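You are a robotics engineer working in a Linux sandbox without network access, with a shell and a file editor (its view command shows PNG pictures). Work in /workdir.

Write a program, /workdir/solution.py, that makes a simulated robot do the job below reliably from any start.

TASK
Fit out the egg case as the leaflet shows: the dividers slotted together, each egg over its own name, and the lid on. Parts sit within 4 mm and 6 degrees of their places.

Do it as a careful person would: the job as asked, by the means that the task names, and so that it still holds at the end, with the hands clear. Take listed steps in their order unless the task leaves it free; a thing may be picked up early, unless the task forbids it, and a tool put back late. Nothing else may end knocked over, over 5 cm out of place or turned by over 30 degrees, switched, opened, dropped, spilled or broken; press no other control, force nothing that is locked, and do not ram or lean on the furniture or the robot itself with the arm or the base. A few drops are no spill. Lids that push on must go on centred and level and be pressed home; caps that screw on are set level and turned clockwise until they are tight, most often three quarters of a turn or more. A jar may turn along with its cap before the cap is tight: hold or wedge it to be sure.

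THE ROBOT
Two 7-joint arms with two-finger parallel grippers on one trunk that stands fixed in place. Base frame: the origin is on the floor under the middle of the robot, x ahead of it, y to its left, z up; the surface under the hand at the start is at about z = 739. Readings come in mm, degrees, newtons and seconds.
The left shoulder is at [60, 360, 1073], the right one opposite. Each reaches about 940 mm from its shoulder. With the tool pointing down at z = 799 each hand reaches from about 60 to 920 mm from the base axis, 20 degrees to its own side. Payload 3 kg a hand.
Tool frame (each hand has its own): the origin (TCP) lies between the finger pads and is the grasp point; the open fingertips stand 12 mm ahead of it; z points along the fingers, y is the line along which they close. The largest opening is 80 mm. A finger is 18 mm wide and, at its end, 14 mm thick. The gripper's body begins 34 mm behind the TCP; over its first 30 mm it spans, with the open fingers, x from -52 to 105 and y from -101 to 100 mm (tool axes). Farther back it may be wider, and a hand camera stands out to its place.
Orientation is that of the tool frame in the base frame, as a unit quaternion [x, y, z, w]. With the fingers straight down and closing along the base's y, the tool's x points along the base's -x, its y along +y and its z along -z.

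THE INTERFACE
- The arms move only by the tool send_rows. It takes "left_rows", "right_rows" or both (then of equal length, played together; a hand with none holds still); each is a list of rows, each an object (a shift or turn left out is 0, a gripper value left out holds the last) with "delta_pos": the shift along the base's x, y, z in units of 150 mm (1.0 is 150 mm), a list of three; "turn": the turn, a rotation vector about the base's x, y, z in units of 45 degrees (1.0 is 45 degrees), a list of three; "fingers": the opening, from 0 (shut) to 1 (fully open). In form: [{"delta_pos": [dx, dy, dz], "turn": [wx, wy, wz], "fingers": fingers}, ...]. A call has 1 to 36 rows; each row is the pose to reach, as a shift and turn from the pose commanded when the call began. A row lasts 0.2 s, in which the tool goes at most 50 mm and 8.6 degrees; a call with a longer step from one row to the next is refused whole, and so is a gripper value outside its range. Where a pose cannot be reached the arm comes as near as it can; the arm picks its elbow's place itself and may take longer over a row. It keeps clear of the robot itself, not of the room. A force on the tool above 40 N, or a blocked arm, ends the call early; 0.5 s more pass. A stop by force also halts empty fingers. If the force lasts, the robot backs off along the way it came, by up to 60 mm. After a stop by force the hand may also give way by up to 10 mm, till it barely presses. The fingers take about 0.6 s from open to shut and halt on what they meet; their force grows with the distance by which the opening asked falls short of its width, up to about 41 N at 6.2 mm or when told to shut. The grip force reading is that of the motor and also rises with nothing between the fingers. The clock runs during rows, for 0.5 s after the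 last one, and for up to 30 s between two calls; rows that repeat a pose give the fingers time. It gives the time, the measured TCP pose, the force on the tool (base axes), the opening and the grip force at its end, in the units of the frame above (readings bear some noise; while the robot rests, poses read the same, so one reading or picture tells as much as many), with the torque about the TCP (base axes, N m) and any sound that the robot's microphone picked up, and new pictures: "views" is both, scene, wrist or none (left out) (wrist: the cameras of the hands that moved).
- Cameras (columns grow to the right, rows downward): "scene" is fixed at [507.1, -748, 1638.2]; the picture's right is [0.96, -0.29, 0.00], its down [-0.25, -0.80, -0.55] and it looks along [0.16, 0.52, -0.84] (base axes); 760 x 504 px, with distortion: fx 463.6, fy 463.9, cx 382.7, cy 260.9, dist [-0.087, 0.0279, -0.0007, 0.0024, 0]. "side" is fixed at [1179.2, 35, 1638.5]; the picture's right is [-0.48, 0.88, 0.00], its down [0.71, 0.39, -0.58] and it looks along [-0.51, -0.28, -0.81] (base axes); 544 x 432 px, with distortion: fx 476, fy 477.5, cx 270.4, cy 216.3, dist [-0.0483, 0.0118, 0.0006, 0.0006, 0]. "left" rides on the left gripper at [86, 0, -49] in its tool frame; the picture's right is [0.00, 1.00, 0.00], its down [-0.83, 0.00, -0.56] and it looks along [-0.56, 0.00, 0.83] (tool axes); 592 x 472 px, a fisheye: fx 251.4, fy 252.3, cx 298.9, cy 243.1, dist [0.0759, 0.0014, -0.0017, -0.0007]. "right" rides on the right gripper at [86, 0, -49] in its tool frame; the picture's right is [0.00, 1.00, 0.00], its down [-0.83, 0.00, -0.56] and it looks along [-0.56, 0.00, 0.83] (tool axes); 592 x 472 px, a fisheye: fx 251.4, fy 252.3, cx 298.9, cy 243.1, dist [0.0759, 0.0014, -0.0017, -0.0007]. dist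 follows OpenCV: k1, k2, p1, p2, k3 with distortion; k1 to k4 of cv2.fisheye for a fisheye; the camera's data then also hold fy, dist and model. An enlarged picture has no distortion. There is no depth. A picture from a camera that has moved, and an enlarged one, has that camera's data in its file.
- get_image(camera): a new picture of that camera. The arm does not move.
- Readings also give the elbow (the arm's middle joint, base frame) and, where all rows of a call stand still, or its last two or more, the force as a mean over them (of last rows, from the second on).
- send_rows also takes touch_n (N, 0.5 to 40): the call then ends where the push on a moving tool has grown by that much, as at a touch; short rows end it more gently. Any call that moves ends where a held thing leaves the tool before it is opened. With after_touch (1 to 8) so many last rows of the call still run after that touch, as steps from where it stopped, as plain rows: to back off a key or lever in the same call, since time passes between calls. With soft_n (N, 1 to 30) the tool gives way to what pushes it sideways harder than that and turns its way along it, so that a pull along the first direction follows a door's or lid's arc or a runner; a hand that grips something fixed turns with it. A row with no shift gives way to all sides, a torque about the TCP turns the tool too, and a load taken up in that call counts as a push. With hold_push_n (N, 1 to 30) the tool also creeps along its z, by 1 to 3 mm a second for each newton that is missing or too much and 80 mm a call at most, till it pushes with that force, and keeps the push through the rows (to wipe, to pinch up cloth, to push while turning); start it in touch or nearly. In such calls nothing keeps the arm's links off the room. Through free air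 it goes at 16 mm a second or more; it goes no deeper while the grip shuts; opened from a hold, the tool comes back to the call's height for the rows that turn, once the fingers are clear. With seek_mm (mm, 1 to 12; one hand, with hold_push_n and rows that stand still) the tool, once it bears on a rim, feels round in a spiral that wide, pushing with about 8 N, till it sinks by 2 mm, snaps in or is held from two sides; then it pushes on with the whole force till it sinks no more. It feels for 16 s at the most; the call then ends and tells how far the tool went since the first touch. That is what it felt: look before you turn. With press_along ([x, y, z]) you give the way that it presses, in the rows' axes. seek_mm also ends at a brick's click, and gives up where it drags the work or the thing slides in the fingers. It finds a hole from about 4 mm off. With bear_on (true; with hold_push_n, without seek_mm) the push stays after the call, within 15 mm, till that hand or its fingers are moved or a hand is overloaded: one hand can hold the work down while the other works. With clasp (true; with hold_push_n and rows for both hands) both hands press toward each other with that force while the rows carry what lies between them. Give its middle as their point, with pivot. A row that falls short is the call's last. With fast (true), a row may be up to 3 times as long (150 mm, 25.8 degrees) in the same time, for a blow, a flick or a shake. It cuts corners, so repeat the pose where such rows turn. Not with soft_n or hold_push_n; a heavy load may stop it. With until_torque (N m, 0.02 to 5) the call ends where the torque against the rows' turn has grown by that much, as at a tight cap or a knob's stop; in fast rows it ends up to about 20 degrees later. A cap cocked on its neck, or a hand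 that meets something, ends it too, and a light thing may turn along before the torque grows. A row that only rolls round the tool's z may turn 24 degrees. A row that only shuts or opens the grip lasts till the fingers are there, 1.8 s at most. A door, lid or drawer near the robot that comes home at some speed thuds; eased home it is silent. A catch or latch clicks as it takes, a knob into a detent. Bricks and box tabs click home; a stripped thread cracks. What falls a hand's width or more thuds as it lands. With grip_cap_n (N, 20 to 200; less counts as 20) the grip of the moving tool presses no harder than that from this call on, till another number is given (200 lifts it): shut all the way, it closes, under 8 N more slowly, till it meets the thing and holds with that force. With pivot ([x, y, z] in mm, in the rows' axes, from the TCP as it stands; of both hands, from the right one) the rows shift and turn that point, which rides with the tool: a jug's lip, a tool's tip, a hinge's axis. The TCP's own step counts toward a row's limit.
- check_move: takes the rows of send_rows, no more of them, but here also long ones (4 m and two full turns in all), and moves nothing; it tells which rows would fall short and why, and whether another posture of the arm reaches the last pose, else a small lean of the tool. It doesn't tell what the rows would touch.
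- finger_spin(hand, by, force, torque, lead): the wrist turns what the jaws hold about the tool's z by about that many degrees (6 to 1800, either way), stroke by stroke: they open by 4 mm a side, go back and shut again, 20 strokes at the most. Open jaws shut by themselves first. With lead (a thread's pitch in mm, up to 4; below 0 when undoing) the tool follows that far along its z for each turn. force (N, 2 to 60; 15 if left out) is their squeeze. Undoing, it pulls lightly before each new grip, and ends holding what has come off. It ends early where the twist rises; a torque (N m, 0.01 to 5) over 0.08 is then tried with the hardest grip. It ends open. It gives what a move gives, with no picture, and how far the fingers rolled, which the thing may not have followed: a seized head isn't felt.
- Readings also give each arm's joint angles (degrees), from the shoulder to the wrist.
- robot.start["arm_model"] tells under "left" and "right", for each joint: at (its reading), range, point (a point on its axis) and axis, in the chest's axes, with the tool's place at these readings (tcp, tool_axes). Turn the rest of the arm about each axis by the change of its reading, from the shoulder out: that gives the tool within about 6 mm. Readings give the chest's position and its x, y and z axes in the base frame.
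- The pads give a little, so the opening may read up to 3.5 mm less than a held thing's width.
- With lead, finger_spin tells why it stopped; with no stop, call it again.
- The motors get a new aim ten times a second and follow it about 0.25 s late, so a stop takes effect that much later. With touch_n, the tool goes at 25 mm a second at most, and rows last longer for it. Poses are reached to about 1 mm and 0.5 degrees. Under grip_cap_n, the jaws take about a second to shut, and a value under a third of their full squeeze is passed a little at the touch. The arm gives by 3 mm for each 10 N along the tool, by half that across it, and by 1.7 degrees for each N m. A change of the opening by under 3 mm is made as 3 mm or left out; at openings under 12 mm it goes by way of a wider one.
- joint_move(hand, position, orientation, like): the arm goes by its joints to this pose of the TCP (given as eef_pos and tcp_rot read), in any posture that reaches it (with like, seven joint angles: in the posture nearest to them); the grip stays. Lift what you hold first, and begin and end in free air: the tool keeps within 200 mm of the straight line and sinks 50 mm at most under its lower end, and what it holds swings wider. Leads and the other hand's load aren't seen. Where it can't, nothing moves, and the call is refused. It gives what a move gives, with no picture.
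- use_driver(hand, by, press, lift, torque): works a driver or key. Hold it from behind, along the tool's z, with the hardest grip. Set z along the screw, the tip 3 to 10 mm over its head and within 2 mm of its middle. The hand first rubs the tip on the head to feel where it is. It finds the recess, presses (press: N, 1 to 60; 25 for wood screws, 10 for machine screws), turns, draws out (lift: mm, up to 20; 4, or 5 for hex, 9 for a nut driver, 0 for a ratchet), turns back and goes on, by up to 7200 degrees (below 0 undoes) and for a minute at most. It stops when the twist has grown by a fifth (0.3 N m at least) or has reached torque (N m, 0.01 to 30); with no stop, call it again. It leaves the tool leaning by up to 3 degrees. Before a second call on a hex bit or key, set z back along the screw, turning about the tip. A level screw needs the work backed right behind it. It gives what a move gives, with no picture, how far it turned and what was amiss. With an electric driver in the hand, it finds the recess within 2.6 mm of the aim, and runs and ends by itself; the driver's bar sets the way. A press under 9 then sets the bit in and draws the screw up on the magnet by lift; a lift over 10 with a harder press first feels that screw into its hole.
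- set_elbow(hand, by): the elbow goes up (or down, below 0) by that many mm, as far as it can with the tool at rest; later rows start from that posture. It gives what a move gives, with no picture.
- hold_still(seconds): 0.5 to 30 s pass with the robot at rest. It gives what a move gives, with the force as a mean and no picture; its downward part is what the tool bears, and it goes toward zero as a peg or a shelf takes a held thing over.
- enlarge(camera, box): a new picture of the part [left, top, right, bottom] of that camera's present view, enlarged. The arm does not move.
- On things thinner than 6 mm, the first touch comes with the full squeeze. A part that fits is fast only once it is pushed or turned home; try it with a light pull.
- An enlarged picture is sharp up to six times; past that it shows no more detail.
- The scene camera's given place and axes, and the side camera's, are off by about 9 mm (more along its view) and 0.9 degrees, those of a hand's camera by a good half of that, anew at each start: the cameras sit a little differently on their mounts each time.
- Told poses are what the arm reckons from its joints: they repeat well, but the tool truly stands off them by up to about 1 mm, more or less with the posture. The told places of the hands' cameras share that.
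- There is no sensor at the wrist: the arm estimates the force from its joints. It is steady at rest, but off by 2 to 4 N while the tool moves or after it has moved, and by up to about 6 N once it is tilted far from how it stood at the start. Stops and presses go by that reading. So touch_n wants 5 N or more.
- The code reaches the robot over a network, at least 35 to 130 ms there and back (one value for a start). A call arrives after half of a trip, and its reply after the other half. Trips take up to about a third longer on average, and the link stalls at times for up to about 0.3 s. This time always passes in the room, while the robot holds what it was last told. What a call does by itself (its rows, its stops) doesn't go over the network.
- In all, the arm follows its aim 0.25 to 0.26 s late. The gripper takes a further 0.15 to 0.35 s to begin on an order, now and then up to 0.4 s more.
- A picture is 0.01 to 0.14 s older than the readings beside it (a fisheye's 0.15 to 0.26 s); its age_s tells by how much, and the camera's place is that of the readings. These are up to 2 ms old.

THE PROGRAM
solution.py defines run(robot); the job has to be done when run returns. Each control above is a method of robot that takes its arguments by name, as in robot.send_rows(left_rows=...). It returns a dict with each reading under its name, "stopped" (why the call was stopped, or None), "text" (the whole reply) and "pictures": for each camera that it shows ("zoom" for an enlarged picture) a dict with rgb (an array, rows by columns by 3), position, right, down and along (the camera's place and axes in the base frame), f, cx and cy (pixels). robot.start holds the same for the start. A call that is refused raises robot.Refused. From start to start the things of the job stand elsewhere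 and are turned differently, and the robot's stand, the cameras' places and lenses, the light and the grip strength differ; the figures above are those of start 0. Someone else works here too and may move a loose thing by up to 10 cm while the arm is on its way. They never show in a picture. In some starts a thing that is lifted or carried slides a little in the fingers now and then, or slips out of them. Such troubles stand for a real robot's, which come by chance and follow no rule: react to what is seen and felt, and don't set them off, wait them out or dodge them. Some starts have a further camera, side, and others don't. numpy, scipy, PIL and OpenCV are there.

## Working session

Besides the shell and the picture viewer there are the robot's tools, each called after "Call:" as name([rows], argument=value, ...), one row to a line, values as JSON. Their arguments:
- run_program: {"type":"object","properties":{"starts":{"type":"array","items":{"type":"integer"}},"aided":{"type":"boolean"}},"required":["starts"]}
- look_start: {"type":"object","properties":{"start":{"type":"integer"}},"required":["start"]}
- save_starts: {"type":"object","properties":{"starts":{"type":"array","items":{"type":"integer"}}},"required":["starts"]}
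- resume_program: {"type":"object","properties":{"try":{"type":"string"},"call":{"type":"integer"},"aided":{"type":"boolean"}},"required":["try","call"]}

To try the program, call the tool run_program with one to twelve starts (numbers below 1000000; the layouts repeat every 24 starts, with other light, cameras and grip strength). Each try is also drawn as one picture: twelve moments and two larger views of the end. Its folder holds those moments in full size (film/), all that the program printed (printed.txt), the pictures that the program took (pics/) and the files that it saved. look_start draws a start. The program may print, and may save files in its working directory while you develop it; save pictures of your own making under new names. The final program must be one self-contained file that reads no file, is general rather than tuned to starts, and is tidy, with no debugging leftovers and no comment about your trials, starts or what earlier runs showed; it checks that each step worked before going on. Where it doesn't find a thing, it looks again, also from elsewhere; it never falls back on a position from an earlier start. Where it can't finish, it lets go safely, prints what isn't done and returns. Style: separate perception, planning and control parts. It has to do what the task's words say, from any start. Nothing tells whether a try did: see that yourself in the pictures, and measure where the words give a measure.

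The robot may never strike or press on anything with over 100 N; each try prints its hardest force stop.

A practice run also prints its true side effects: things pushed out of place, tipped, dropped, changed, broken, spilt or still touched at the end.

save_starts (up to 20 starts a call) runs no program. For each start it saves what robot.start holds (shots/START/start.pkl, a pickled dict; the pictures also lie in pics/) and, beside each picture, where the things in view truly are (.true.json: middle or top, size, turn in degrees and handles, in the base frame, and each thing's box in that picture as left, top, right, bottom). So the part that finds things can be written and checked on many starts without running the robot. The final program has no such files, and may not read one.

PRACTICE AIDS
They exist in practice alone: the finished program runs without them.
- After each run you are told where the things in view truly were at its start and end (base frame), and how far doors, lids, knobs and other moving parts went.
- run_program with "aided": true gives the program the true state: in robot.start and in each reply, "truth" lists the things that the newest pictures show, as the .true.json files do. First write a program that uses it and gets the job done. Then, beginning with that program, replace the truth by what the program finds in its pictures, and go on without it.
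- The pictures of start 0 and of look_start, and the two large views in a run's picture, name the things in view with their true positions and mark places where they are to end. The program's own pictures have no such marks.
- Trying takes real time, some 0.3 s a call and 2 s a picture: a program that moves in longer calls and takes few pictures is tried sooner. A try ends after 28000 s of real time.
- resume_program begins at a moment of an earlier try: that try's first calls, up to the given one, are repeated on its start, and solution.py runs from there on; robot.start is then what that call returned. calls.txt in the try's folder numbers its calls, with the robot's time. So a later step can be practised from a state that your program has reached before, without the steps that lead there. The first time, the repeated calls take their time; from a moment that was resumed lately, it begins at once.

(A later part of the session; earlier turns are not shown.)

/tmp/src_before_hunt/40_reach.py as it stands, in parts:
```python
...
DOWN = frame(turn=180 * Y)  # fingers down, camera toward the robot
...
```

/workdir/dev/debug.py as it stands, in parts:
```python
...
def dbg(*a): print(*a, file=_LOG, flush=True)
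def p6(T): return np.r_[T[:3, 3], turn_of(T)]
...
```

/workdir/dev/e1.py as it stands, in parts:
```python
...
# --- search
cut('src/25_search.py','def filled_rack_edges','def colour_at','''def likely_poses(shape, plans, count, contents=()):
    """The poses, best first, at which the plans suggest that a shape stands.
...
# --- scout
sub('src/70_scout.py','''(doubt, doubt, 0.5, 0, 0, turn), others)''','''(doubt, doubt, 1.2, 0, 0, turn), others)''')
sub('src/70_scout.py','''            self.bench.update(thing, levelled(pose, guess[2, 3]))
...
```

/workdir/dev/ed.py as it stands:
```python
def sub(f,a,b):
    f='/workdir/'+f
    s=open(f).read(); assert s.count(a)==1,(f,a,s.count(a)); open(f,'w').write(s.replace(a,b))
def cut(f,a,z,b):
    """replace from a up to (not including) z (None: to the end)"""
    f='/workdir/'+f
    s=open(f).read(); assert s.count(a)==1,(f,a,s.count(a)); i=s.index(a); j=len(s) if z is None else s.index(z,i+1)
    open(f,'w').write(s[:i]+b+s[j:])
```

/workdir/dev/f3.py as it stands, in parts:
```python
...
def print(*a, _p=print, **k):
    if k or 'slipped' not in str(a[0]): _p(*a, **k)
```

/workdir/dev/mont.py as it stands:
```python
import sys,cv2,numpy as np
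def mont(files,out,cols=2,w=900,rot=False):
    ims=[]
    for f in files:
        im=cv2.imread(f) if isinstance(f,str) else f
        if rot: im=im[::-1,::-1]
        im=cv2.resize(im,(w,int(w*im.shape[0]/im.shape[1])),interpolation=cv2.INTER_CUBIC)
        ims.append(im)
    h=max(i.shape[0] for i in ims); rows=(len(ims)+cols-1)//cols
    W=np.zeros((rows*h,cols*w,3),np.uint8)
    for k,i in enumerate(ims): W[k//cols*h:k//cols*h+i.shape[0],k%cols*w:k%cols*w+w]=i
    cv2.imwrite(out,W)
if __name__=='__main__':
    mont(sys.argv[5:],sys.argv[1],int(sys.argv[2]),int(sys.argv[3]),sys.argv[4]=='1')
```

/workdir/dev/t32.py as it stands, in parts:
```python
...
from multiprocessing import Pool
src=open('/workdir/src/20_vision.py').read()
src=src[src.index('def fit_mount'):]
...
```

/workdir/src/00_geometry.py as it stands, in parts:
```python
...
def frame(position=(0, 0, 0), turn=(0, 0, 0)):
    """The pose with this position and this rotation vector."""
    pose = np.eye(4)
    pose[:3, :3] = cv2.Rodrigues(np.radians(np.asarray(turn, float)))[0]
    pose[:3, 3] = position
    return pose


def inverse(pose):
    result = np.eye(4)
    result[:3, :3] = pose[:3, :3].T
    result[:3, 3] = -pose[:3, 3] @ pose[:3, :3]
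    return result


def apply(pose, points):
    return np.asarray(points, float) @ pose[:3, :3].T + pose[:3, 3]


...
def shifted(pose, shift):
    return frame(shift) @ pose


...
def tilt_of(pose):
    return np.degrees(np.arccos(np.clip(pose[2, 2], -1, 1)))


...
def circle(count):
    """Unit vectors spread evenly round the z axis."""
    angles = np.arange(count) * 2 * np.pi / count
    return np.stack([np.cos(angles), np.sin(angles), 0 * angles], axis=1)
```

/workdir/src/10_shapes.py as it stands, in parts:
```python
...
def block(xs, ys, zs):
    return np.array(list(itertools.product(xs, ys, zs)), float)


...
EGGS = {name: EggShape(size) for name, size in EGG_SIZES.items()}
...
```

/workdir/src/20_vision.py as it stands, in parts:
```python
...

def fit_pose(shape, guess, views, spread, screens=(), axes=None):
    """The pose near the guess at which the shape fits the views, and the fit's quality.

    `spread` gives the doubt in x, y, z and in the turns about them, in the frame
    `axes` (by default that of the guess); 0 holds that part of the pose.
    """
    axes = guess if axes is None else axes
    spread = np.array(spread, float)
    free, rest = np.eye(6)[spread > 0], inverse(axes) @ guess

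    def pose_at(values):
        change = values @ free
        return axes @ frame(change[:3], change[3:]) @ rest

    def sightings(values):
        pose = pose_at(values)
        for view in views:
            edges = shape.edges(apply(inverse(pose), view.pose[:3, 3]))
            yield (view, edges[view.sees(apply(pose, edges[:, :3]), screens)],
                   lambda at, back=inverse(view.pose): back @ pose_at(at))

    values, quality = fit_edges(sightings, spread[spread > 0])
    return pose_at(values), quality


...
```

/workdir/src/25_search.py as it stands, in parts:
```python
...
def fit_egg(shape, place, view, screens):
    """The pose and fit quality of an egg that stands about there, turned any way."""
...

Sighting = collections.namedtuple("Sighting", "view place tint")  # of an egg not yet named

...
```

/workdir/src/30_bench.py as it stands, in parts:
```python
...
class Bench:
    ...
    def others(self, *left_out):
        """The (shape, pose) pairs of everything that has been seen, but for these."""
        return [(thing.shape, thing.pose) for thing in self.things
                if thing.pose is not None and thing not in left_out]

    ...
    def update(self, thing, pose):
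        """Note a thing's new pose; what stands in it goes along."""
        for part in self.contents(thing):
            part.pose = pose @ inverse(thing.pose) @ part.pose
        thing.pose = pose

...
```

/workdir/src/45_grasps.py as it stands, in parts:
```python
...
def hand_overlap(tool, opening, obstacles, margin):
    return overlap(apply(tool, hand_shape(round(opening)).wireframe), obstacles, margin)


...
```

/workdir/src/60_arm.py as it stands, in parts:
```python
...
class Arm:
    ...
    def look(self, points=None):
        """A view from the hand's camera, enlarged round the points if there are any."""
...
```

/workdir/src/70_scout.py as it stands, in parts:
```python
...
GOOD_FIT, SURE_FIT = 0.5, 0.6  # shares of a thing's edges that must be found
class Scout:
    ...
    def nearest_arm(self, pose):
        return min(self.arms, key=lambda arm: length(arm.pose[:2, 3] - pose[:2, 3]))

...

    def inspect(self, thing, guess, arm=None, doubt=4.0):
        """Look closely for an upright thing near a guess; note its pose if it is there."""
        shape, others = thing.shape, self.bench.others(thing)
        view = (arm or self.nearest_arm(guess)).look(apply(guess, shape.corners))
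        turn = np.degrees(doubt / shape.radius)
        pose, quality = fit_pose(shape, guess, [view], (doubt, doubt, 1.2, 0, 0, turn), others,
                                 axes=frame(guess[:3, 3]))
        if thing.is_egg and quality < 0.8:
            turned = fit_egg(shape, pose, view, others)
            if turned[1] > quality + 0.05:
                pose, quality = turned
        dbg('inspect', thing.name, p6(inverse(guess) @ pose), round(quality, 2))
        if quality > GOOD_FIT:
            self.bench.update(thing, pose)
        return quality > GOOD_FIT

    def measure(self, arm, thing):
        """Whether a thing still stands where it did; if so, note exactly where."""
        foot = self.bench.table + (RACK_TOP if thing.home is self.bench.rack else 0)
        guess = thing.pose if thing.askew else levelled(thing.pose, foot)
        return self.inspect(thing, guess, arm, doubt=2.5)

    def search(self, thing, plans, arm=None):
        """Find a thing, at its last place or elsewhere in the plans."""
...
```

View /workdir/pics/a.png

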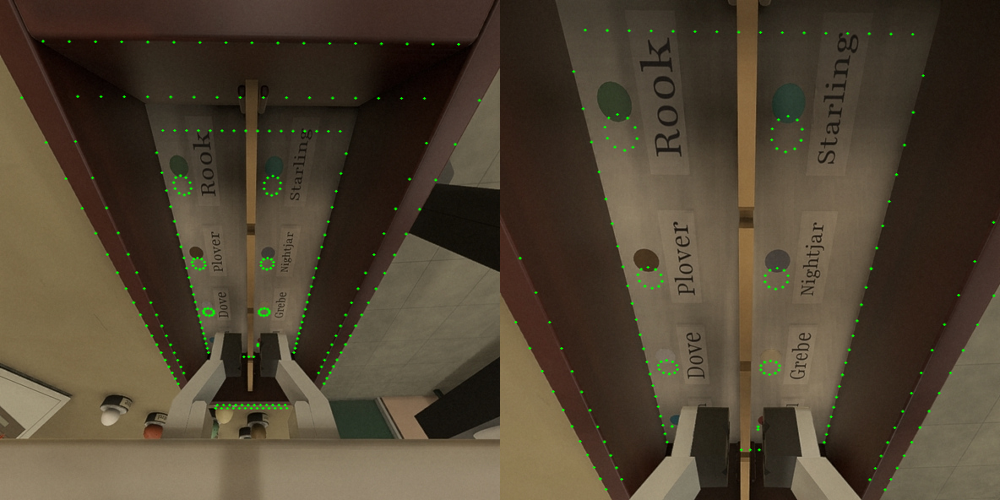

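```bash
cd /workdir/dev && python3 - <<'E'
from ed import *
cut('src/70_scout.py','    def inspect(','    def measure(','''    def inspect(self, thing, guess, arm=None, doubt=4.0):
        """Look closely for a resting thing near a guess; note its pose if it is there."""
        view = (arm or self.nearest_arm(guess)).look(apply(guess, thing.shape.corners))
        pose, quality = fit_resting(thing.shape, guess, view, doubt, self.bench.others(thing))
        dbg('inspect', thing.name, p6(inverse(guess) @ pose), round(quality, 2))
        if quality > SURE_FIT:
            self.bench.update(thing, pose)
        return quality > SURE_FIT

''')
sub('src/25_search.py','''Sighting = collections''','''def fit_resting(shape, guess, view, doubt, screens):
    """The pose and fit quality of a thing that rests as guessed, but for a shift and a turn."""
    def fit(start):
        spread = (doubt, doubt, 1.2, 0, 0, np.degrees(doubt / shape.radius))
        return fit_pose(shape, start, [view], spread, screens, axes=frame(start[:3, 3]))

    first = fit(guess)
    if first[1] > 0.78:
        return first
    if isinstance(shape, EggShape):
        rival = fit_egg(shape, first[0], view, screens)
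    else:  # one edge of a wall may have been taken for the other
        rival = best(fit(shifted(guess, way)) for way in 8 * circle(6))
    return rival if rival[1] > first[1] + 0.05 else first


Sighting = collections''')
sub('src/20_vision.py','''def fit_pose(''','''def best(fits):
    """The (result, quality) pair of the highest quality."""
    return max(fits, key=lambda fit: fit[1], default=(None, 0.0))


def fit_pose(''')
E
grep -n "key=lambda fit: fit\[1\])\|key=lambda each: each\[1\])\|key=lambda fit: fit\[1\], def\|\bbest\b" ../src/*.py; cd ..;  grep -n "did not get hold" -B22 runs/024_start117/log.txt | cut -c1-250
```

```text
../src/20_vision.py:150:        best = tries[np.argsort(-scores)[:40]]
../src/20_vision.py:153:        tries = np.vstack([best, np.repeat(best, 20, axis=0) + jitter])
../src/20_vision.py:154:    return best[0]
../src/20_vision.py:186:def best(fits):
../src/20_vision.py:188:    return max(fits, key=lambda fit: fit[1], default=(None, 0.0))
../src/20_vision.py:245:    values, pad_quality = max(map(fit_pads, shifts), key=lambda fit: fit[1])
../src/25_search.py:66:        """The best (score, pose) pairs for a thing that stands on the table."""
../src/25_search.py:68:        best = scores.max(axis=0)
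../src/25_search.py:69:        peaks = np.argwhere(best == ndimage.maximum_filter(best, int(2 * apart / self.CELL) | 1))
../src/25_search.py:70:        peaks = sorted(map(tuple, peaks), key=lambda cell: -best[cell])[:count]
../src/25_search.py:71:        return [(best[cell], frame((*(self.CORNER + self.CELL * np.array(cell)), self.table),
../src/25_search.py:76:    """The poses, best first, at which the plans suggest that a shape stands.
../src/25_search.py:147:        """Likely poses, best first: the best of many random ones climb to where they fit."""
../src/25_search.py:148:        shape, random, best = self.shape, self.random, []
../src/25_search.py:155:            best += list(poses[np.argsort(-self.scores(poses, 20, 3.0))[:5]])
../src/25_search.py:159:            poses = np.array(best)[:, None] @ frames(steps[:, :3], steps[:, 3:])
../src/25_search.py:161:            best = poses[np.arange(len(poses)), worth.argmax(axis=1)]
../src/25_search.py:162:            best = best[np.argsort(-worth.max(axis=1))[:round(0.93 * len(best))]]
../src/25_search.py:164:        while len(best):
../src/25_search.py:165:            distinct.append(best[0] @ frame(-shape.middle))
../src/25_search.py:166:            leans = length(np.cross(best[:, :3, 2], best[0, :3, 2]))
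../src/25_search.py:167:            best = best[length(best[:, :3, 3] - best[0, :3, 3]) + 12 * leans > 5]
../src/25_search.py:228:    """The tint of each dot in the empty case, from the views that show it best."""
../src/25_search.py:274:        rival = best(fit(shifted(guess, way)) for way in 8 * circle(6))
../src/50_planner.py:68:        """The best move that takes a part from a pose straight into the case, if there is one."""
../src/50_planner.py:133:        return next((spots[best] for best in np.argsort(costs)[:400]
../src/50_planner.py:134:                     if room[best] > 4 and self.has_room(thing, spots[best], grasp)), None)
../src/50_planner.py:169:            best = np.min(costs, axis=0)
../src/50_planner.py:171:            total = total + (best if part is parts[0] else np.minimum(best, 3 * SHIFT_COST))
../src/70_scout.py:42:            case, quality = max(fits, key=lambda fit: fit[1])
../src/70_scout.py:163:        pose, quality = max(fits, key=lambda fit: fit[1], default=(None, 0))
../src/70_scout.py:231:        slid = max((fit(slide, doubt) for slide in slides), key=lambda each: each[1])
470-#220 372.9 l 6 {'touch_n': 6.0} [605.3, -150.1, 811.2] F [-0.6, 1.3, -0.1] w 20.8 q [35, 55, 11, 73, -12, 52, -40] 
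471-   off [0.27 0.15 0.11] [ 0.1   0.09 -0.17]
472-release err [0.27 0.15 0.11] [ 0.1   0.09 -0.17]
473-#221 374.1 l 1  [605.3, -150.1, 811.3] F [-0.4, 1.2, 0.0] w 24.7 q [35, 55, 11, 73, -12, 52, -39] 
474-#222 376.1 l 7  [604.7, -150.5, 856.4] F [0.8, 1.1, -1.5] w 24.7 q [34, 50, 11, 74, -12, 56, -39] 
475-   off [ 0.19 -0.24  0.31] [0.18 0.17 0.32]
476-#223 enlarge {'camera': 'left', 'box': [122, 37, 551, 302]}
477-inspect case [ 0.13 -0.2   0.03  0.    0.   -0.02] 0.85
478-#224 enlarge {'camera': 'left', 'box': [254, 187, 333, 269]}
479-refit starling egg [-1.77  0.83  0.04 -0.23 -0.2  -0.89] 0.84
480-== step at call 224
481-== move kestrel egg left True [ -0.    -1.42  29.55  23.51  23.51 -87.75] [-78.   -26.    40.39   0.     0.     0.  ] 37.0 4.5
482-#225 380.6 l 18  [868.3, 243.2, 810.4] F [-0.5, -0.8, 1.0] w 44.7 q [3, 59, 6, 72, -42, 26, -121] 
483-   off [-0.52  0.16 -0.42] [-0.04  0.06 -0.06]
484-#226 enlarge {'camera': 'left', 'box': [250, 257, 339, 344]}
485-inspect kestrel egg [-0.09 -1.09 -0.03  0.    0.   -0.3 ] 0.94
486-#227 382.0 l 4  [868.3, 243.0, 797.1] F [-0.1, -1.0, 0.8] w 44.7 q [4, 61, 5, 71, -42, 25, -120] 
487-   off [0.54 0.21 0.31] [-0.04  0.06  0.24]
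488-#228 384.0 l 7 {'touch_n': 6.0} [867.7, 242.8, 770.9] F [-0.5, -1.1, 1.2] w 44.7 q [4, 64, 5, 69, -42, 24, -120] 
489-   off [-0.06  0.01  0.11] [-0.03  0.06 -0.22]
490-grasp err [-0.06  0.01  0.11] [-0.03  0.06 -0.22]
491-#229 385.1 l 1  [867.7, 242.5, 771.3] F [-0.7, -1.5, 0.6] w 46.0 q [4, 64, 5, 69, -42, 24, -120] stopped in row 1 (left hand): the force on the tool passed its limit at 40 N (the readings are from after the stop); the commanded
492:SETBACK the fingers did not get hold of the kestrel egg 
```

```bash
cd /workdir && cat src/60_arm.py src/65_pilot.py; grep -n "SETBACK" -B14 runs/024_start121/log.txt | cut -c1-260 | head -60
```

```text
# =============================================================================
# Control: one arm with its fingers and its camera
# =============================================================================

ROW_TIME, ROW_SHIFT, ROW_TURN, CALL_ROWS = 0.2, 46.0, 7.5, 36
FULL_OPENING, EMPTY_OPENING, PAD_GIVE = 80.0, 0.8, 1.3


class Setback(Exception):
    """A step did not work out. The job may look again and have another go."""


def swaying(poses, reach, turn, rows_a_circle=5):
    """The poses with level circles and turns to and fro laid over them, growing at first."""
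    for row, pose in enumerate(poses):
        phase, size = 2 * np.pi * row / rows_a_circle, min(1.0, row / (2 * rows_a_circle))
        yield stepped(pose, size * reach * np.r_[np.cos(phase), np.sin(phase), 0],
                      turn * np.sin(0.55 * phase) * Z)


class Arm:
    def __init__(self, robot, side):
        self.robot, self.side = robot, side
        self.reach = Reach(robot.start, side)
        self.mount = frame((86, 0, -49))
        self.mount[:3, :3] = CAMERA_AXES
        self.load, self.hold = None, None  # the thing in the fingers and its pose there
        self.load_width = None             # the opening at which they took it
        self.note(robot.start)
        self.aim = self.pose.copy()        # the pose last commanded

    def note(self, reply):
        self.pose = frame(reply[self.side + "_eef_pos"])
        self.pose[:3, :3] = Rotation.from_quat(reply[self.side + "_tcp_rot"]).as_matrix()
        self.opening = reply[self.side + "_width"]
        self.joints = reply[self.side + "_joint angles"]
        self.stopped = reply["stopped"]

    @property
    def grasp(self):
        return Grasp(inverse(self.hold), self.opening + PAD_GIVE, 0.0)

    def order(self, control, **arguments):
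        """Use one of the robot's controls, and notice if the load was lost meanwhile."""
        try:
            self.note(control(**arguments))
        except self.robot.Refused as refusal:
            raise Setback(f"the {self.side} arm refused a move: {refusal}") from refusal
        if self.load and (self.opening < EMPTY_OPENING or "left the tool" in str(self.stopped)):
            thing, self.load = self.load, None
            thing.pose, thing.lost = self.pose @ self.hold, True
            self.aim = self.pose.copy()
            raise Setback(f"the {thing.name} slipped out of the fingers")

    def send(self, rows, **options):
        self.order(self.robot.send_rows, **{self.side + "_rows": rows}, **options)

    def raise_elbow(self):
        """Go back to the plain posture, elbow on top, if the arm has strayed from it."""
        if abs(self.joints[2]) > 35:
            bearing = float(self.reach.bearing(self.pose))
            self.order(self.robot.joint_move, hand=self.side, position=self.aim[:3, 3].tolist(),
                       orientation=Rotation.from_matrix(self.aim[:3, :3]).as_quat().tolist(),
                       like=[bearing, 10, 0, 110, 0, 60, bearing - float(self.reach.yaw(self.aim))])
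            self.aim = self.pose.copy()

    def play(self, poses, opening=None, **options):
        """Go through the poses, one a row, in as few calls as may be, or until stopped."""
        poses = list(poses)
        while poses:
            rows, turn = [], np.zeros(3)
            while poses and len(rows) < CALL_ROWS and length(turn) < 130:
                last = poses.pop(0)
                shift, turn = step_between(self.aim, last)
                rows.append({"delta_pos": (shift / 150).tolist(), "turn": (turn / 45).tolist()})
                if opening is not None:
                    rows[-1]["fingers"] = opening / FULL_OPENING
            self.send(rows, **options)
            self.aim = self.pose.copy() if self.stopped else last
            if self.stopped:
                return
            dbg('   off', *step_between(last, self.pose))

    def way(self, start, end, row_shift=ROW_SHIFT, row_turn=ROW_TURN, eased=True):
        """Poses for the rows of a straight move that keeps the wrist within its range."""
        first, last = (np.r_[pose[:3, 3], self.reach.yaw(pose), lean_of(pose)]
                       for pose in (start, end))
        change = last - first
        rows = max(length(change[:3]) / row_shift,
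                   (length(change[3:]) + 0.4 * length(change[4:])) / row_turn)
        speeds = np.ones(max(1, int(np.ceil(rows))))
        if eased:
            speeds = np.convolve(speeds, (1, 1, 1))
        stations = first + np.cumsum(speeds)[:, None] / speeds.sum() * change
        return [tool_pose(station[:3], station[3], station[4:]) for station in stations]

    def move(self, *stations, opening=None, **pace):
        """Move through free air by way of the stations and come to rest at the last."""
        poses = []
        for start, end in zip((self.aim, *stations), stations):
            poses += self.way(start, end, **pace)
        self.play(poses + poses[-1:], opening)
        if not self.stopped and not self.is_at(stations[-1], 2.5):
            self.aim = self.pose.copy()
            self.play(self.way(self.aim, stations[-1], **pace))
        if self.stopped or not self.is_at(stations[-1], 6.0):
            raise Setback(f"the {self.side} hand did not get through")
        # Readings scatter about the true command; part of the gap is taken as drift.
        self.aim = stepped(self.aim, *(0.4 * gap for gap in step_between(self.aim, self.pose)))

    def is_at(self, pose, tolerance):
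        shift, turn = step_between(self.pose, pose)
        return max(length(shift), 1.5 * length(turn)) < tolerance

    def feel(self, end, force=6.0, speed=15.0, sway=0.0):
        """Move slowly toward a pose. Tells whether something was touched on the way."""
        poses = self.way(self.aim, end, speed * ROW_TIME, eased=False)
        self.play([*swaying(poses, sway, 0.25 * sway), end], touch_n=force)
        return bool(self.stopped)

    def creep(self, end):
        """Feel the way to a pose, trying again after a touch. Returns the way that is left."""
        left = np.inf
        while self.feel(end, speed=25 if left == np.inf else 10):
            before, left = left, length((end - self.pose)[:3, 3])
            if left < 1.0 or left > before - 0.8:
                return left
        return length((end - self.pose)[:3, 3])

    def press(self, force):
        """Press down on what the hand touches and ease off again."""
        start = self.aim
        if not self.feel(shifted(start, -0.9 * force * Z), force, speed=8):
            self.play([start] * 2)

    def wiggle(self, reach, turn):
        """Bear down lightly while circling and turning a little to and fro."""
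        low = shifted(self.aim, -1.8 * Z)
        self.play([*swaying([low] * (CALL_ROWS - 1), reach, turn, rows_a_circle=8), low])

    def set_fingers(self, opening, **options):
        self.send([{"fingers": min(opening / FULL_OPENING, 1.0)}], **options)

    def look(self, points=None):
        """A view from the hand's camera, enlarged round the points if there are any."""
        if points is None:
            picture = self.robot.get_image(camera=self.side)["pictures"][self.side]
            self.lens = Lens(picture)
        else:
            box = self.lens.box_round(apply(inverse(self.pose @ self.mount), points))
            picture = self.robot.enlarge(camera=self.side, box=box)["pictures"]["zoom"]
        # The camera's axes are told more finely than the tool's.
        self.pose[:3, :3] = told_camera_pose(picture)[:3, :3] @ CAMERA_AXES.T
        tool = self.pose.copy()
        return View(picture, tool @ self.mount, tool,
                    [(hand_shape(round(self.opening)).in_view, tool)])

# =============================================================================
# Control: getting about over the table
# =============================================================================

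SIDES = {"left": 1, "right": -1}


def side_of(pose):
    return "left" if pose[1, 3] > 0 else "right"


class Pilot:
    """Moves one hand at a time, clear of the things and of the other arm."""

    def __init__(self, arms, bench):
        self.arms, self.bench = arms, bench

    def travel(self, arm, target, opening=None):
        """Rise as far as the things on the way demand, cross over and come down."""
        points = hand_shape(round(max(opening or 0, arm.opening))).wireframe
        if arm.load:
            points = np.vstack([points, apply(arm.hold, arm.load.shape.wireframe)])
        obstacles = self.bench.others(arm.load)
        way = arm.way(arm.aim, target, 12.0, eased=False)
        level = max(pose[2, 3] + overlap(apply(pose, points), obstacles, 8.0) for pose in way) + 6
        rise, over = (shifted(pose, max(0.0, level - pose[2, 3]) * Z)
                      for pose in (arm.aim, target))
        stations = [station for station, last in ((rise, arm.aim), (over, target))
                    if station[2, 3] > last[2, 3]]
        arm.move(*stations, target, opening=opening)

    def park(self, arm):
        """Take a hand aside, but not so near the shoulder that the upper arm tips back."""
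        rest = tool_pose(arm.reach.shoulder + (560, 200 * SIDES[arm.side], -100))
        if length(rest[:3, 3] - arm.pose[:3, 3]) > 20:
            self.travel(arm, rest)
            arm.raise_elbow()

    def use(self, side):
        """One arm, after the other has made way."""
        for arm in self.arms.values():
            if arm.side != side:
                self.park(arm)
        return self.arms[side]

    def above(self, arm, point, height, turn=0.0, standoff=-30.0):
        """A pose within easy reach from which the hand's camera sees a point."""
        pose = tool_pose(point + height * Z, arm.reach.bearing(frame(point)) + turn)
        pose = shifted(pose, standoff * pose[:3, 0])
        back = unit((arm.reach.shoulder - pose[:3, 3]) * (1, 1, 0))
        poses = [shifted(pose, way * back) for way in range(0, 600, 5)]
        return next((each for each in poses if arm.reach.slack(each) > 25), poses[-1])
81-inspect case [-1.29  0.53  0.15  0.    0.    0.  ] 0.79
82-#42 76.7 l 4  [741.8, 123.4, 827.1] F [-1.8, 1.8, 1.5] w 16.6 q [7, 49, 14, 82, -14, 50, -47] 
83-   off [-0.62  0.4   0.06] [0.   0.   0.04]
84-#43 78.7 l 7 {'touch_n': 6.0} [742.6, 123.2, 801.1] F [-0.2, 2.1, 1.2] w 16.6 q [8, 52, 14, 81, -15, 48, -47] 
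85-   off [0.18 0.2  0.06] [0.16 0.02 0.04]
86-grasp err [0.18 0.2  0.06] [0.16 0.02 0.04]
87-#44 80.1 l 1  [742.4, 123.2, 801.1] F [-1.2, 1.8, 0.8] w 9.0 q [8, 51, 14, 81, -15, 48, -47] 
88-#45 82.3 l 8  [718.0, 100.4, 800.3] F [2.0, 1.7, 1.2] w 13.1 q [5, 50, 19, 86, -20, 46, -68] 
89-   off [ 0.27  0.35 -0.8 ] [-0.16  0.02  0.7 ]
90-#46 83.8 l 1  [718.4, 100.0, 801.2] F [2.0, -0.8, 0.6] w 20.7 q [5, 50, 19, 86, -20, 46, -69] 
91-#47 85.8 l 7  [717.9, 100.1, 846.2] F [-0.2, 1.4, 0.3] w 20.7 q [4, 45, 20, 87, -19, 50, -69] 
92-   off [ 0.01 -0.08  0.42] [-0.01  0.08 -0.48]
93-#48 enlarge {'camera': 'left', 'box': [280, 116, 546, 417]}
94-inspect case [ 1.48  3.63  0.09  0.    0.   -0.66] 0.12
95:SETBACK the case is not where it was let go 
--
335-#164 319.1 r 10 {'touch_n': 6} [639.6, 104.8, 790.2] F [-0.8, -0.7, 0.0] w 3.7 q [35, 56, 3, 73, -3, 50, 38] stopped in row 3 (right hand): the force on the tool changed by as much as was asked; the commanded pose now lies on the row's lin
336-sunk True 14.27 [0.34 0.29 0.  ] [0.07 0.28 0.13]
337-#165 321.6 r 9  [639.0, 103.7, 836.0] F [-1.3, -2.1, -0.2] w 3.7 q [35, 51, 3, 76, -3, 53, 38] 
338-   off [-0.26 -0.81  0.07] [-0.15 -0.3   0.13]
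339-#166 323.0 r 4  [639.0, 103.6, 835.9] F [-1.4, -2.4, -0.4] w 3.7 q [35, 51, 3, 76, -3, 53, 38] 
340-   off [-0.26 -0.91 -0.03] [-0.15 -0.3   0.13]
341-#167 enlarge {'camera': 'right', 'box': [270, 241, 307, 422]}
342-hold left short divider [-0.28  0.03 -0.16 -0.   -0.01  0.09] 0.63 [  1.12  -0.02   0.8   -0.01 -24.34  -0.12] 0.89
343-#168 enlarge {'camera': 'right', 'box': [47, 164, 440, 369]}
344-inspect case [-0.93  1.18 -0.53  0.    0.   -0.25] 0.83
345-#169 326.2 r 14  [640.9, 104.5, 848.8] F [-1.0, -0.8, -0.9] w 3.7 q [32, 74, 9, 29, 3, 93, 34]  right hand out of reach, approached as far as the arm can: row 10 (row 10: the arm is stretched; short by 2.0 mm and 4.0 degrees)
346-   off [-1.09 -1.1  12.94] [ 0.02 -3.77 -0.07]
347-#170 327.1 r 3  [640.4, 103.8, 848.4] F [-0.1, -0.3, 0.4] w 3.7 q [32, 75, 9, 28, 2, 93, 35]  right hand out of reach, approached as far as the arm can: row 1 (row 1: the arm is stretched; short by 4.0 mm and 1.0 degrees)
348-   off [-1.59 -1.8  12.54] [-0.05 -3.66 -0.41]
349:SETBACK the right hand did not get through 
--
433-== move right short divider right True [ 13.5   0.   20.    0.   -0.  180. ] [ 52.   0.   8.   0.   0. -90.] 4.0 1.265625
434-#213 393.0 r 23  [665.5, -224.1, 817.1] F [-0.3, -1.2, -0.5] w 10.6 q [-13, 37, 27, 110, -27, 38, -72] 
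435-   off [-0.05 -0.33 -0.51] [-0.22 -0.27 -0.31]
436-#214 enlarge {'camera': 'right', 'box': [275, 193, 306, 363]}
437-inspect right short divider [ 1.63  0.31  0.45  0.    0.   -0.07] 0.91
438-#215 394.5 r 4  [666.3, -225.5, 802.9] F [-0.3, -2.2, 0.9] w 10.6 q [-13, 39, 26, 109, -27, 37, -72] 
439-   off [ 0.12 -0.21  0.56] [0.16 0.02 0.01]
440-#216 396.6 r 7 {'touch_n': 6.0} [666.7, -225.2, 776.3] F [-0.6, -2.5, 0.8] w 10.6 q [-12, 42, 24, 108, -29, 35, -71] 
441-   off [ 0.52  0.09 -0.04] [0.16 0.02 0.01]
442-grasp err [ 0.52  0.09 -0.04] [0.16 0.02 0.01]
443-#217 397.7 r 1  [666.2, -225.0, 776.4] F [-0.4, -2.7, 1.1] w 3.7 q [-12, 42, 24, 108, -29, 35, -71] 
444-#218 399.4 r 5  [666.0, -225.7, 791.4] F [-0.5, -1.9, -0.2] w 3.7 q [-12, 40, 25, 109, -28, 36, -71] 
445-   off [-0.18 -0.41  0.06] [-0.   -0.    0.01]
446-#219 401.5 r 24  [662.0, -178.8, 837.3] F [1.1, -2.5, 0.8] w 0.0 q [-8, 35, 26, 108, -23, 41, -50] stopped in row 8 (right hand): the held thing left the tool; the commanded pose is now the measured one heard: thud
447:SETBACK the right short divider slipped out of the fingers 
```

```bash
cd /workdir && cat src/45_grasps.py; grep -n "class HandShape" -A48 src/10_shapes.py; grep -h "passed its limit" -B11 runs/*/log.txt | grep "== move\|passed its" | cut -c1-150
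```

```text
# =============================================================================
# Planning: grasps and clearances
# =============================================================================

# `tool` is the tool's pose in the thing's frame, `width` what lies between the pads.
Grasp = collections.namedtuple("Grasp", "tool width cost")
# How much wider than the thing the fingers stand.
APPROACH_GAP, RELEASE_GAP, HANDOVER_GAP = 8.0, 3.0, 12.0


def grasp_at(point, width, yaw, pitch=0, roll=0, depth=0.0, cost=0.0):
    """The grasp that has a point of the thing `depth` ahead of the TCP, between the pads.

    The pitch leans the hand away from its camera, the roll toward one finger.
    """
    on_pad = depth * np.array([-0.5 * np.sin(np.radians(pitch)), 0, 1])
    tool = (frame(point, yaw * Z) @ frame(turn=roll * X) @ frame(turn=pitch * Y)
            @ DOWN @ frame(-on_pad))
    return Grasp(tool, width, cost + abs(pitch) / 10)


def egg_grasps(shape):
    """Grasps along and across the egg, each as deep as the box lets the fingertips go."""
    own_box = [(shape.box_alone, np.eye(4))]
    ways = [(2 * shape.half_length, 90, 0)]
    ways += [(2 * shape.half_width, 0, roll) for roll in (-12, -6, 0, 6, 12)]
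    for (width, yaw, roll), flip, pitch in itertools.product(ways, (0, 180), range(-15, 46, 15)):
        for depth in range(4, 9):
            grasp = grasp_at(shape.centre, width, yaw + flip, pitch, roll, depth, 1.5 * (depth - 4))
            if hand_overlap(grasp.tool, width, own_box, 1.0) < 0:
                yield grasp
                break


def box_grasps():
    for yaw, pitch in itertools.product(range(0, 360, 15), (0, 20, 35, 45)):
        yield grasp_at(9 * Z, 2 * BOX_RADIUS, yaw, pitch, depth=5.5, cost=-3)


def divider_grasps(shape):
    """Grasps from the top; on a short divider they leave room for the long one."""
    places = (0, -26, 26, -72, 72) if shape is LONG_DIVIDER else (-13.5, 13.5)
    for place, yaw, pitch, height in itertools.product(places, (0, 180), (0, 12, 24), (20, 23, 26)):
        yield grasp_at((place, 0, height), DIVIDER_THICKNESS, yaw, pitch,
                       cost=(place / 12) ** 2 + (height - 20) / 2 + pitch / 6)


def edge_grasps(shape, pose):
    """Grasps from above across a divider that lies on its side at this pose."""
    up = pose[2, :3] * (0, 1, 1)
    level = axes_at(shape.middle, np.cross(up, X), up)
    _, half_width, half_height = apply(inverse(level), shape.corners).max(axis=0)
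    places = (26, 58, 76, 94) if shape is LONG_DIVIDER else (12, 25, 38)
    for place, sign, yaw, pitch, rise in itertools.product(
            places, (-1, 1), (0, 180), (-15, -8, 0, 15, 30, 42), (0, 1, 2)):
        grasp = grasp_at((sign * place, 0, rise + 2 - half_height), 2 * half_width, yaw, pitch,
                         depth=FINGERTIP, cost=10 + 4 * rise + place / 30)
        yield grasp._replace(tool=level @ grasp.tool)


def handover_grasps(shape):
    """Grasps by the top anywhere along a divider that is held in the air."""
    places = np.linspace(-1, 1, 8) * (shape.half_length - 11)
    for place, yaw, pitch in itertools.product(places, (0, 180), (-15, 0, 15, 30, 45)):
        yield grasp_at((place, 0, 20), DIVIDER_THICKNESS, yaw, pitch, cost=abs(place) / 20)


def attitude(shape, grasp):
    """How low and at what roll a thing in this grasp comes onto the table."""
    pose, tool = np.eye(4), grasp.tool
    if isinstance(shape, DividerShape):
        across = tool[:3, 1] * (0, 1, 1) * np.sign(np.cross(tool[:3, 1], X) @ tool[:3, 2])
        pose = inverse(axes_at(0 * Z, across, np.cross(X, across)))
    hand = apply(pose @ tool, hand_shape(round(grasp.width + APPROACH_GAP)).corners)
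    return shifted(pose, -min(apply(pose, shape.corners)[:, 2].min(), hand[:, 2].min() - 1.2) * Z)


def lid_grasps():
    for yaw, pitch in itertools.product(range(0, 360, 15), (0, 15, 30, 40, 48)):
        yield grasp_at((KNOB_FOOT + 4) * Z, 2 * KNOB_RADIUS, yaw, pitch,
                       depth=max(0, pitch - 30) / 3, cost=2 * abs(np.cos(np.radians(yaw))))


def case_grasps():
    end, side = np.add(CASE_OUT, CASE_IN) / 2
    walls = [((x, y * side), 0) for x in (-CELL_PITCH, 0, CELL_PITCH) for y in (-1, 1)]
    walls += [((x * end, 0), 90) for x in (-1, 1)]
    for (place, along), yaw, pitch in itertools.product(walls, (0, 180), (0, 15, 30)):
        yield grasp_at((*place, CASE_RIM - 3), CASE_OUT[0] - CASE_IN[0], along + yaw, pitch,
                       cost=length(place) / 20)


@functools.lru_cache(maxsize=None)
def grasps_of(shape):
    if isinstance(shape, EggShape):
        return [*egg_grasps(shape), *box_grasps()]
    if isinstance(shape, DividerShape):
        return list(divider_grasps(shape))
    return list(lid_grasps() if shape is LID else case_grasps())


def overlap(points, obstacles, margin):
    """How far the points must rise to be clear of all the (shape, pose) pairs."""
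    return max((shape.overlap(pose, points, margin + 10 * (shape is LEAFLET))
                for shape, pose in obstacles), default=-np.inf)


def hand_overlap(tool, opening, obstacles, margin):
    return overlap(apply(tool, hand_shape(round(opening)).wireframe), obstacles, margin)


def hands_clash(grasps):
    """Whether two hands would touch as each goes straight to or from its grasp of one thing."""
    for moving, still in itertools.permutations(grasps):
        hand, other = (hand_shape(round(grasp.width + HANDOVER_GAP)) for grasp in (moving, still))
        tool = inverse(still.tool) @ moving.tool
        if other.hides(apply(tool, -5000 * Z), apply(tool, hand.wireframe), 12.0).any():
            return True
    return False


def way_in(tool):
    """The direction nearest to straight up in which the pads slide off what they held."""
    up = Z - tool[2, 1] * tool[:3, 1]
    return up / up[2]


class FloorPlan:
    """How far each spot of the table is from the nearest thing, and whether it bears."""
    CORNER, SIZE, CELL = np.array([200.0, -900.0]), (600, 900), 2.0

    def __init__(self, bench, *left_out):
        free = np.ones(self.SIZE, np.uint8)
        for shape, pose in bench.others(*left_out):
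            self.fill(free, apply(pose, shape.corners))
        beyond = self.fill(np.ones(self.SIZE, np.uint8), bench.outline)
        self.room, self.overhang = (self.CELL * cv2.distanceTransform(mask, cv2.DIST_L2, 5)
                                    for mask in (free, beyond))

    def cells(self, points):
        cells = np.rint((points[..., :2] - self.CORNER) / self.CELL).astype(np.int32)
        return np.clip(cells, 0, np.subtract(self.SIZE, 1), dtype=np.int32)

    def fill(self, mask, points):
        return cv2.fillConvexPoly(mask, cv2.convexHull(self.cells(points)[:, ::-1].copy()), 0)

    def under(self, layer, shape, poses):
        """The values of a layer under a shape, for each of a stack of poses."""
        half = shape.corners[:, :2].max(axis=0)
        foot = block(*(np.linspace(-size, size, 2 + int(size / 8)) for size in half), (0,))
        if isinstance(shape, EggShape):
            foot = BOX_RADIUS * circle(12)
        cells = self.cells(apply_each(poses, foot))
        return layer[cells[..., 0], cells[..., 1]]
252:class HandShape(Shape):
253-    """The gripper in its tool frame, at one opening."""
254-
255-    def __init__(self, opening):
256-        fingers, bulk, edges = [], [], []
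257-        for sign in (-1, 1):
258-            def ys(*offsets):
259-                return [sign * (opening / 2 + offset) for offset in offsets]
260-            face, root, seam, back = ys(0, 8.3, 9.5, 14.5)
261-            fingers += [
262-                np.vstack([block((-8.75, 8.75), (face, back), (-5.4, 9.0)),
263-                           block((-5.5, 5.5), (face, back), (FINGERTIP,))]),
264-                np.vstack([block((-9, 9), ys(8.3, 16), (-5.4,)),
265-                           block((-10.5, 10.5), ys(18, 26.3), (-22,))]),
266-                block((-10.5, 10.5), ys(12, 26.3), (-22, -34))]
267-            edges += [line((8.75, seam, -5.4), (8.75, seam, 8), sign * Y, BRIGHTER, 1.0),
268-                      line((-8.75, root, -5.6), (8.75, root, -5.6), sign * Y, BRIGHTER, 1.5),
269-                      line((-8.75, face, -5.4), (-8.75, root, -5.6), -Z, BRIGHTER, 1.0),
270-                      line((7.3, face, 10.8), (7.3, seam, 10.9), Z, BRIGHTER, 1.0)]
271-            bulk.append(np.vstack([fingers[-3], fingers[-1]]))
272-        body = [np.vstack([block((-17, 17), (-98, 98), (-34,)),
273-                           block((-22, 22), (-104, 104), (-44, -110))]),
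274-                block((-53, -22), (-19, 19), (-43, -82)),
275-                block((76, 118), (-18, 18), (-44, -84))]
276-        super().__init__(bulk + body, edges)
277-        self.in_view = Shape(fingers + body[:1])
278-
279-    def edges(self, eye):
280-        return self.fixed_edges
281-
282-
283-@functools.lru_cache(maxsize=None)
284-def hand_shape(opening):
285-    return HandShape(opening)
286-
287-
288-CASE, LID = CaseShape(), LidShape()
289-RACK = Shape([block((-95, 95), (-75, 75), (0, RACK_TOP)),
290-              *(block((-8, 8), (-6.5, 6.5), (0, 17)) + (sign * x, y, 0)
291-                for x, y in zip((76, 32, 32, 32), RACK_SLOTS) for sign in (-1, 1))],
292-             [rectangle(95, 75, RACK_TOP)])
293-LEAFLET = Shape([np.vstack([block((-210, 210), (-96, 96), (0,)),
294-                            block((-210, 210), (43,), (265,))])],
295-                [line((-210, -96, 2), (210, -96, 2), -Y, DARKER, 40.0),
296-                 *(line((210 * sign, -96, 2), (210 * sign, 10, 202), sign * X, DARKER, 33.0)
297-                   for sign in (-1, 1))])
298-LONG_DIVIDER = DividerShape(101.5, (-CELL_PITCH, 0, CELL_PITCH), slots_up=True)
299-SHORT_DIVIDER = DividerShape(49.0, (0,), slots_up=False)
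300-EGGS = {name: EggShape(size) for name, size in EGG_SIZES.items()}
#160 239.7 r 14  [657.2, -143.5, 831.7] F [-1.0, 0.2, 1.1] w 12.0 q [6, 34, 13, 109, -4, 35, -72] stopped in row 5 (right hand): the force on the tool
SETBACK the right hand did not get through: stopped in row 5 (right hand): the force on the tool passed its limit at 55 N (the readings are from after
== move kestrel egg left True [ -0.    -1.42  29.55  23.51  23.51 -87.75] [-78.   -26.    40.39   0.     0.     0.  ] 37.0 4.5
#229 385.1 l 1  [867.7, 242.5, 771.3] F [-0.7, -1.5, 0.6] w 46.0 q [4, 64, 5, 69, -42, 24, -120] stopped in row 1 (left hand): the force on the tool p
```

```bash
cd /workdir/dev && cat > t44.py <<'E'
exec(open('lib.py').read())
import re,os
rows=[]
for r in sorted(os.listdir('../runs')):
    if int(r[:3])<12 or not os.path.exists(f'../runs/{r}/log.txt'): continue
    L=open(f'../runs/{r}/log.txt').read().split('\n')
    for i,l in enumerate(L):
        if l.startswith('== move') and 'egg' in l:
            n=[float(x) for x in re.findall(r'-?\d+\.?\d*',l)]
            if n[12]==42: continue
            T=frame(n[:3],n[3:6])@inverse(DOWN); w=n[12]
            for j in range(i+1,min(i+16,len(L))):
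                if L[j].startswith('=='): break
                if L[j].startswith('grasp err'):
                    k=j-1
                    while not L[k].startswith('#'): k-=1
                    g=lambda s:[eval(x) for x in re.findall(r'\[[^\]]*\]',s)[:2]]
                    (p0,f0),(p1,f1)=g(L[k]),g(L[j+1])
                    low=apply(T,block((-9,9),(-w/2,w/2),(12,)))[:,2].min()
                    lowm=-hand_overlap(T,w,[(EGGS['dove'].box_alone,np.eye(4))],0.0)
                    rows.append((f1[2]-f0[2],p1[2]-p0[2],low,lowm,tilt_of(T@DOWN),w,float(re.search(r' w ([\d.]+)',L[j+1]).group(1))-w,r,l.split()[2]))
                    break
print(len(rows))
for x in sorted(rows,reverse=True)[:25]: print('dF %.1f dz %.1f low %.1f clear %.1f tilt %.0f w %.1f dw %.1f %s %s'%x)
A=np.array([x[:7] for x in rows])
for lo in np.arange(13,19,.5):
    m=(A[:,2]>=lo)&(A[:,2]<lo+.5)
    if m.any(): print(lo,m.sum(),np.percentile(A[m,0],(50,90,100)),np.unique(A[m,4].round()))
E
python3 t44.py
```

```text
Traceback (most recent call last):
  File "/workdir/dev/t44.py", line 10, in <module>
    if n[12]==42: continue
       ~^^^^
IndexError: list index out of range
```

```bash
cd /workdir/dev && sed -i 's/if n\[12\]==42: continue/if len(n)<13 or n[12]==42: continue/' t44.py && python3 t44.py
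```

```text
183
dF 2.4 dz 1.0 low 14.7 clear 1.4 tilt 30 w 37.0 dw -1.1 023_start113 kestrel
dF 2.3 dz -0.1 low 16.2 clear 1.2 tilt 0 w 36.0 dw -1.0 023_start110 grebe
dF 2.1 dz 0.0 low 16.9 clear 1.9 tilt 0 w 32.0 dw -1.0 023_start110 nightjar
dF 2.0 dz 1.4 low 16.6 clear 1.6 tilt 0 w 27.4 dw -1.6 024_start115 kestrel
dF 1.8 dz 0.0 low 14.6 clear 1.3 tilt 30 w 31.0 dw -0.9 024_start116 dove
dF 1.5 dz 0.0 low 16.2 clear 1.2 tilt 0 w 36.0 dw -1.3 023_start111 grebe
dF 1.3 dz 1.1 low 17.6 clear 3.5 tilt 0 w 40.0 dw -1.0 023_start110 plover
dF 1.3 dz 0.1 low 16.2 clear 1.2 tilt 0 w 36.0 dw -1.0 023_start107 grebe
dF 1.3 dz 0.0 low 17.6 clear 3.5 tilt 0 w 40.0 dw -1.2 024_start119 plover
dF 1.3 dz 0.0 low 15.7 clear 1.6 tilt 15 w 37.0 dw -0.9 020_start16 kestrel
dF 1.0 dz 0.1 low 14.6 clear 1.3 tilt 30 w 31.0 dw -1.3 023_start106 dove
dF 0.6 dz 0.3 low 15.6 clear 1.5 tilt 15 w 31.0 dw -1.1 023_start112 dove
dF 0.6 dz 0.0 low 16.2 clear 1.2 tilt 0 w 30.0 dw -0.8 024_start116 starling
dF 0.6 dz 0.1 low 16.2 clear 1.2 tilt 0 w 20.0 dw -1.6 023_start106 thrush
dF 0.6 dz -0.1 low 16.5 clear 1.5 tilt 0 w 31.0 dw -1.0 024_start114 dove
dF 0.5 dz 0.7 low 14.7 clear 1.4 tilt 30 w 37.0 dw -1.2 024_start119 kestrel
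dF 0.5 dz 0.2 low 18.1 clear 1.6 tilt 12 w 28.1 dw -1.6 023_start111 rook
dF 0.5 dz 0.1 low 17.6 clear 3.5 tilt 0 w 40.0 dw -1.1 024_start114 plover
dF 0.4 dz 0.1 low 18.1 clear 1.6 tilt 12 w 28.1 dw -1.4 023_start107 rook
dF 0.4 dz -0.1 low 16.2 clear 1.2 tilt 0 w 22.2 dw -1.3 020_start16 starling
dF 0.4 dz -0.1 low 16.2 clear 1.2 tilt 0 w 20.0 dw -1.6 023_start111 thrush
dF 0.3 dz 0.1 low 16.2 clear 1.2 tilt 0 w 20.0 dw -1.7 023_start109 thrush
dF 0.3 dz 0.2 low 16.9 clear 1.9 tilt 0 w 32.0 dw -1.2 023_start109 nightjar
dF 0.3 dz 0.1 low 18.1 clear 1.6 tilt 12 w 28.1 dw -1.4 024_start114 rook
dF 0.3 dz 0.1 low 16.5 clear 1.5 tilt 0 w 31.0 dw -0.8 024_start115 dove
14.0 1 [-0.7 -0.7 -0.7] [45.]
14.5 11 [-0.2  1.8  2.4] [30. 45.]
15.0 3 [0. 0. 0.] [15.]
15.5 19 [0.   0.28 1.3 ] [15.]
16.0 72 [0.  0.3 2.3] [ 0. 16.]
16.5 30 [0.1  0.33 2.1 ] [0.]
17.0 7 [0.1 0.2 0.2] [6.]
17.5 18 [0.   0.74 1.3 ] [0.]
18.0 22 [0.1 0.3 0.5] [12.]
```

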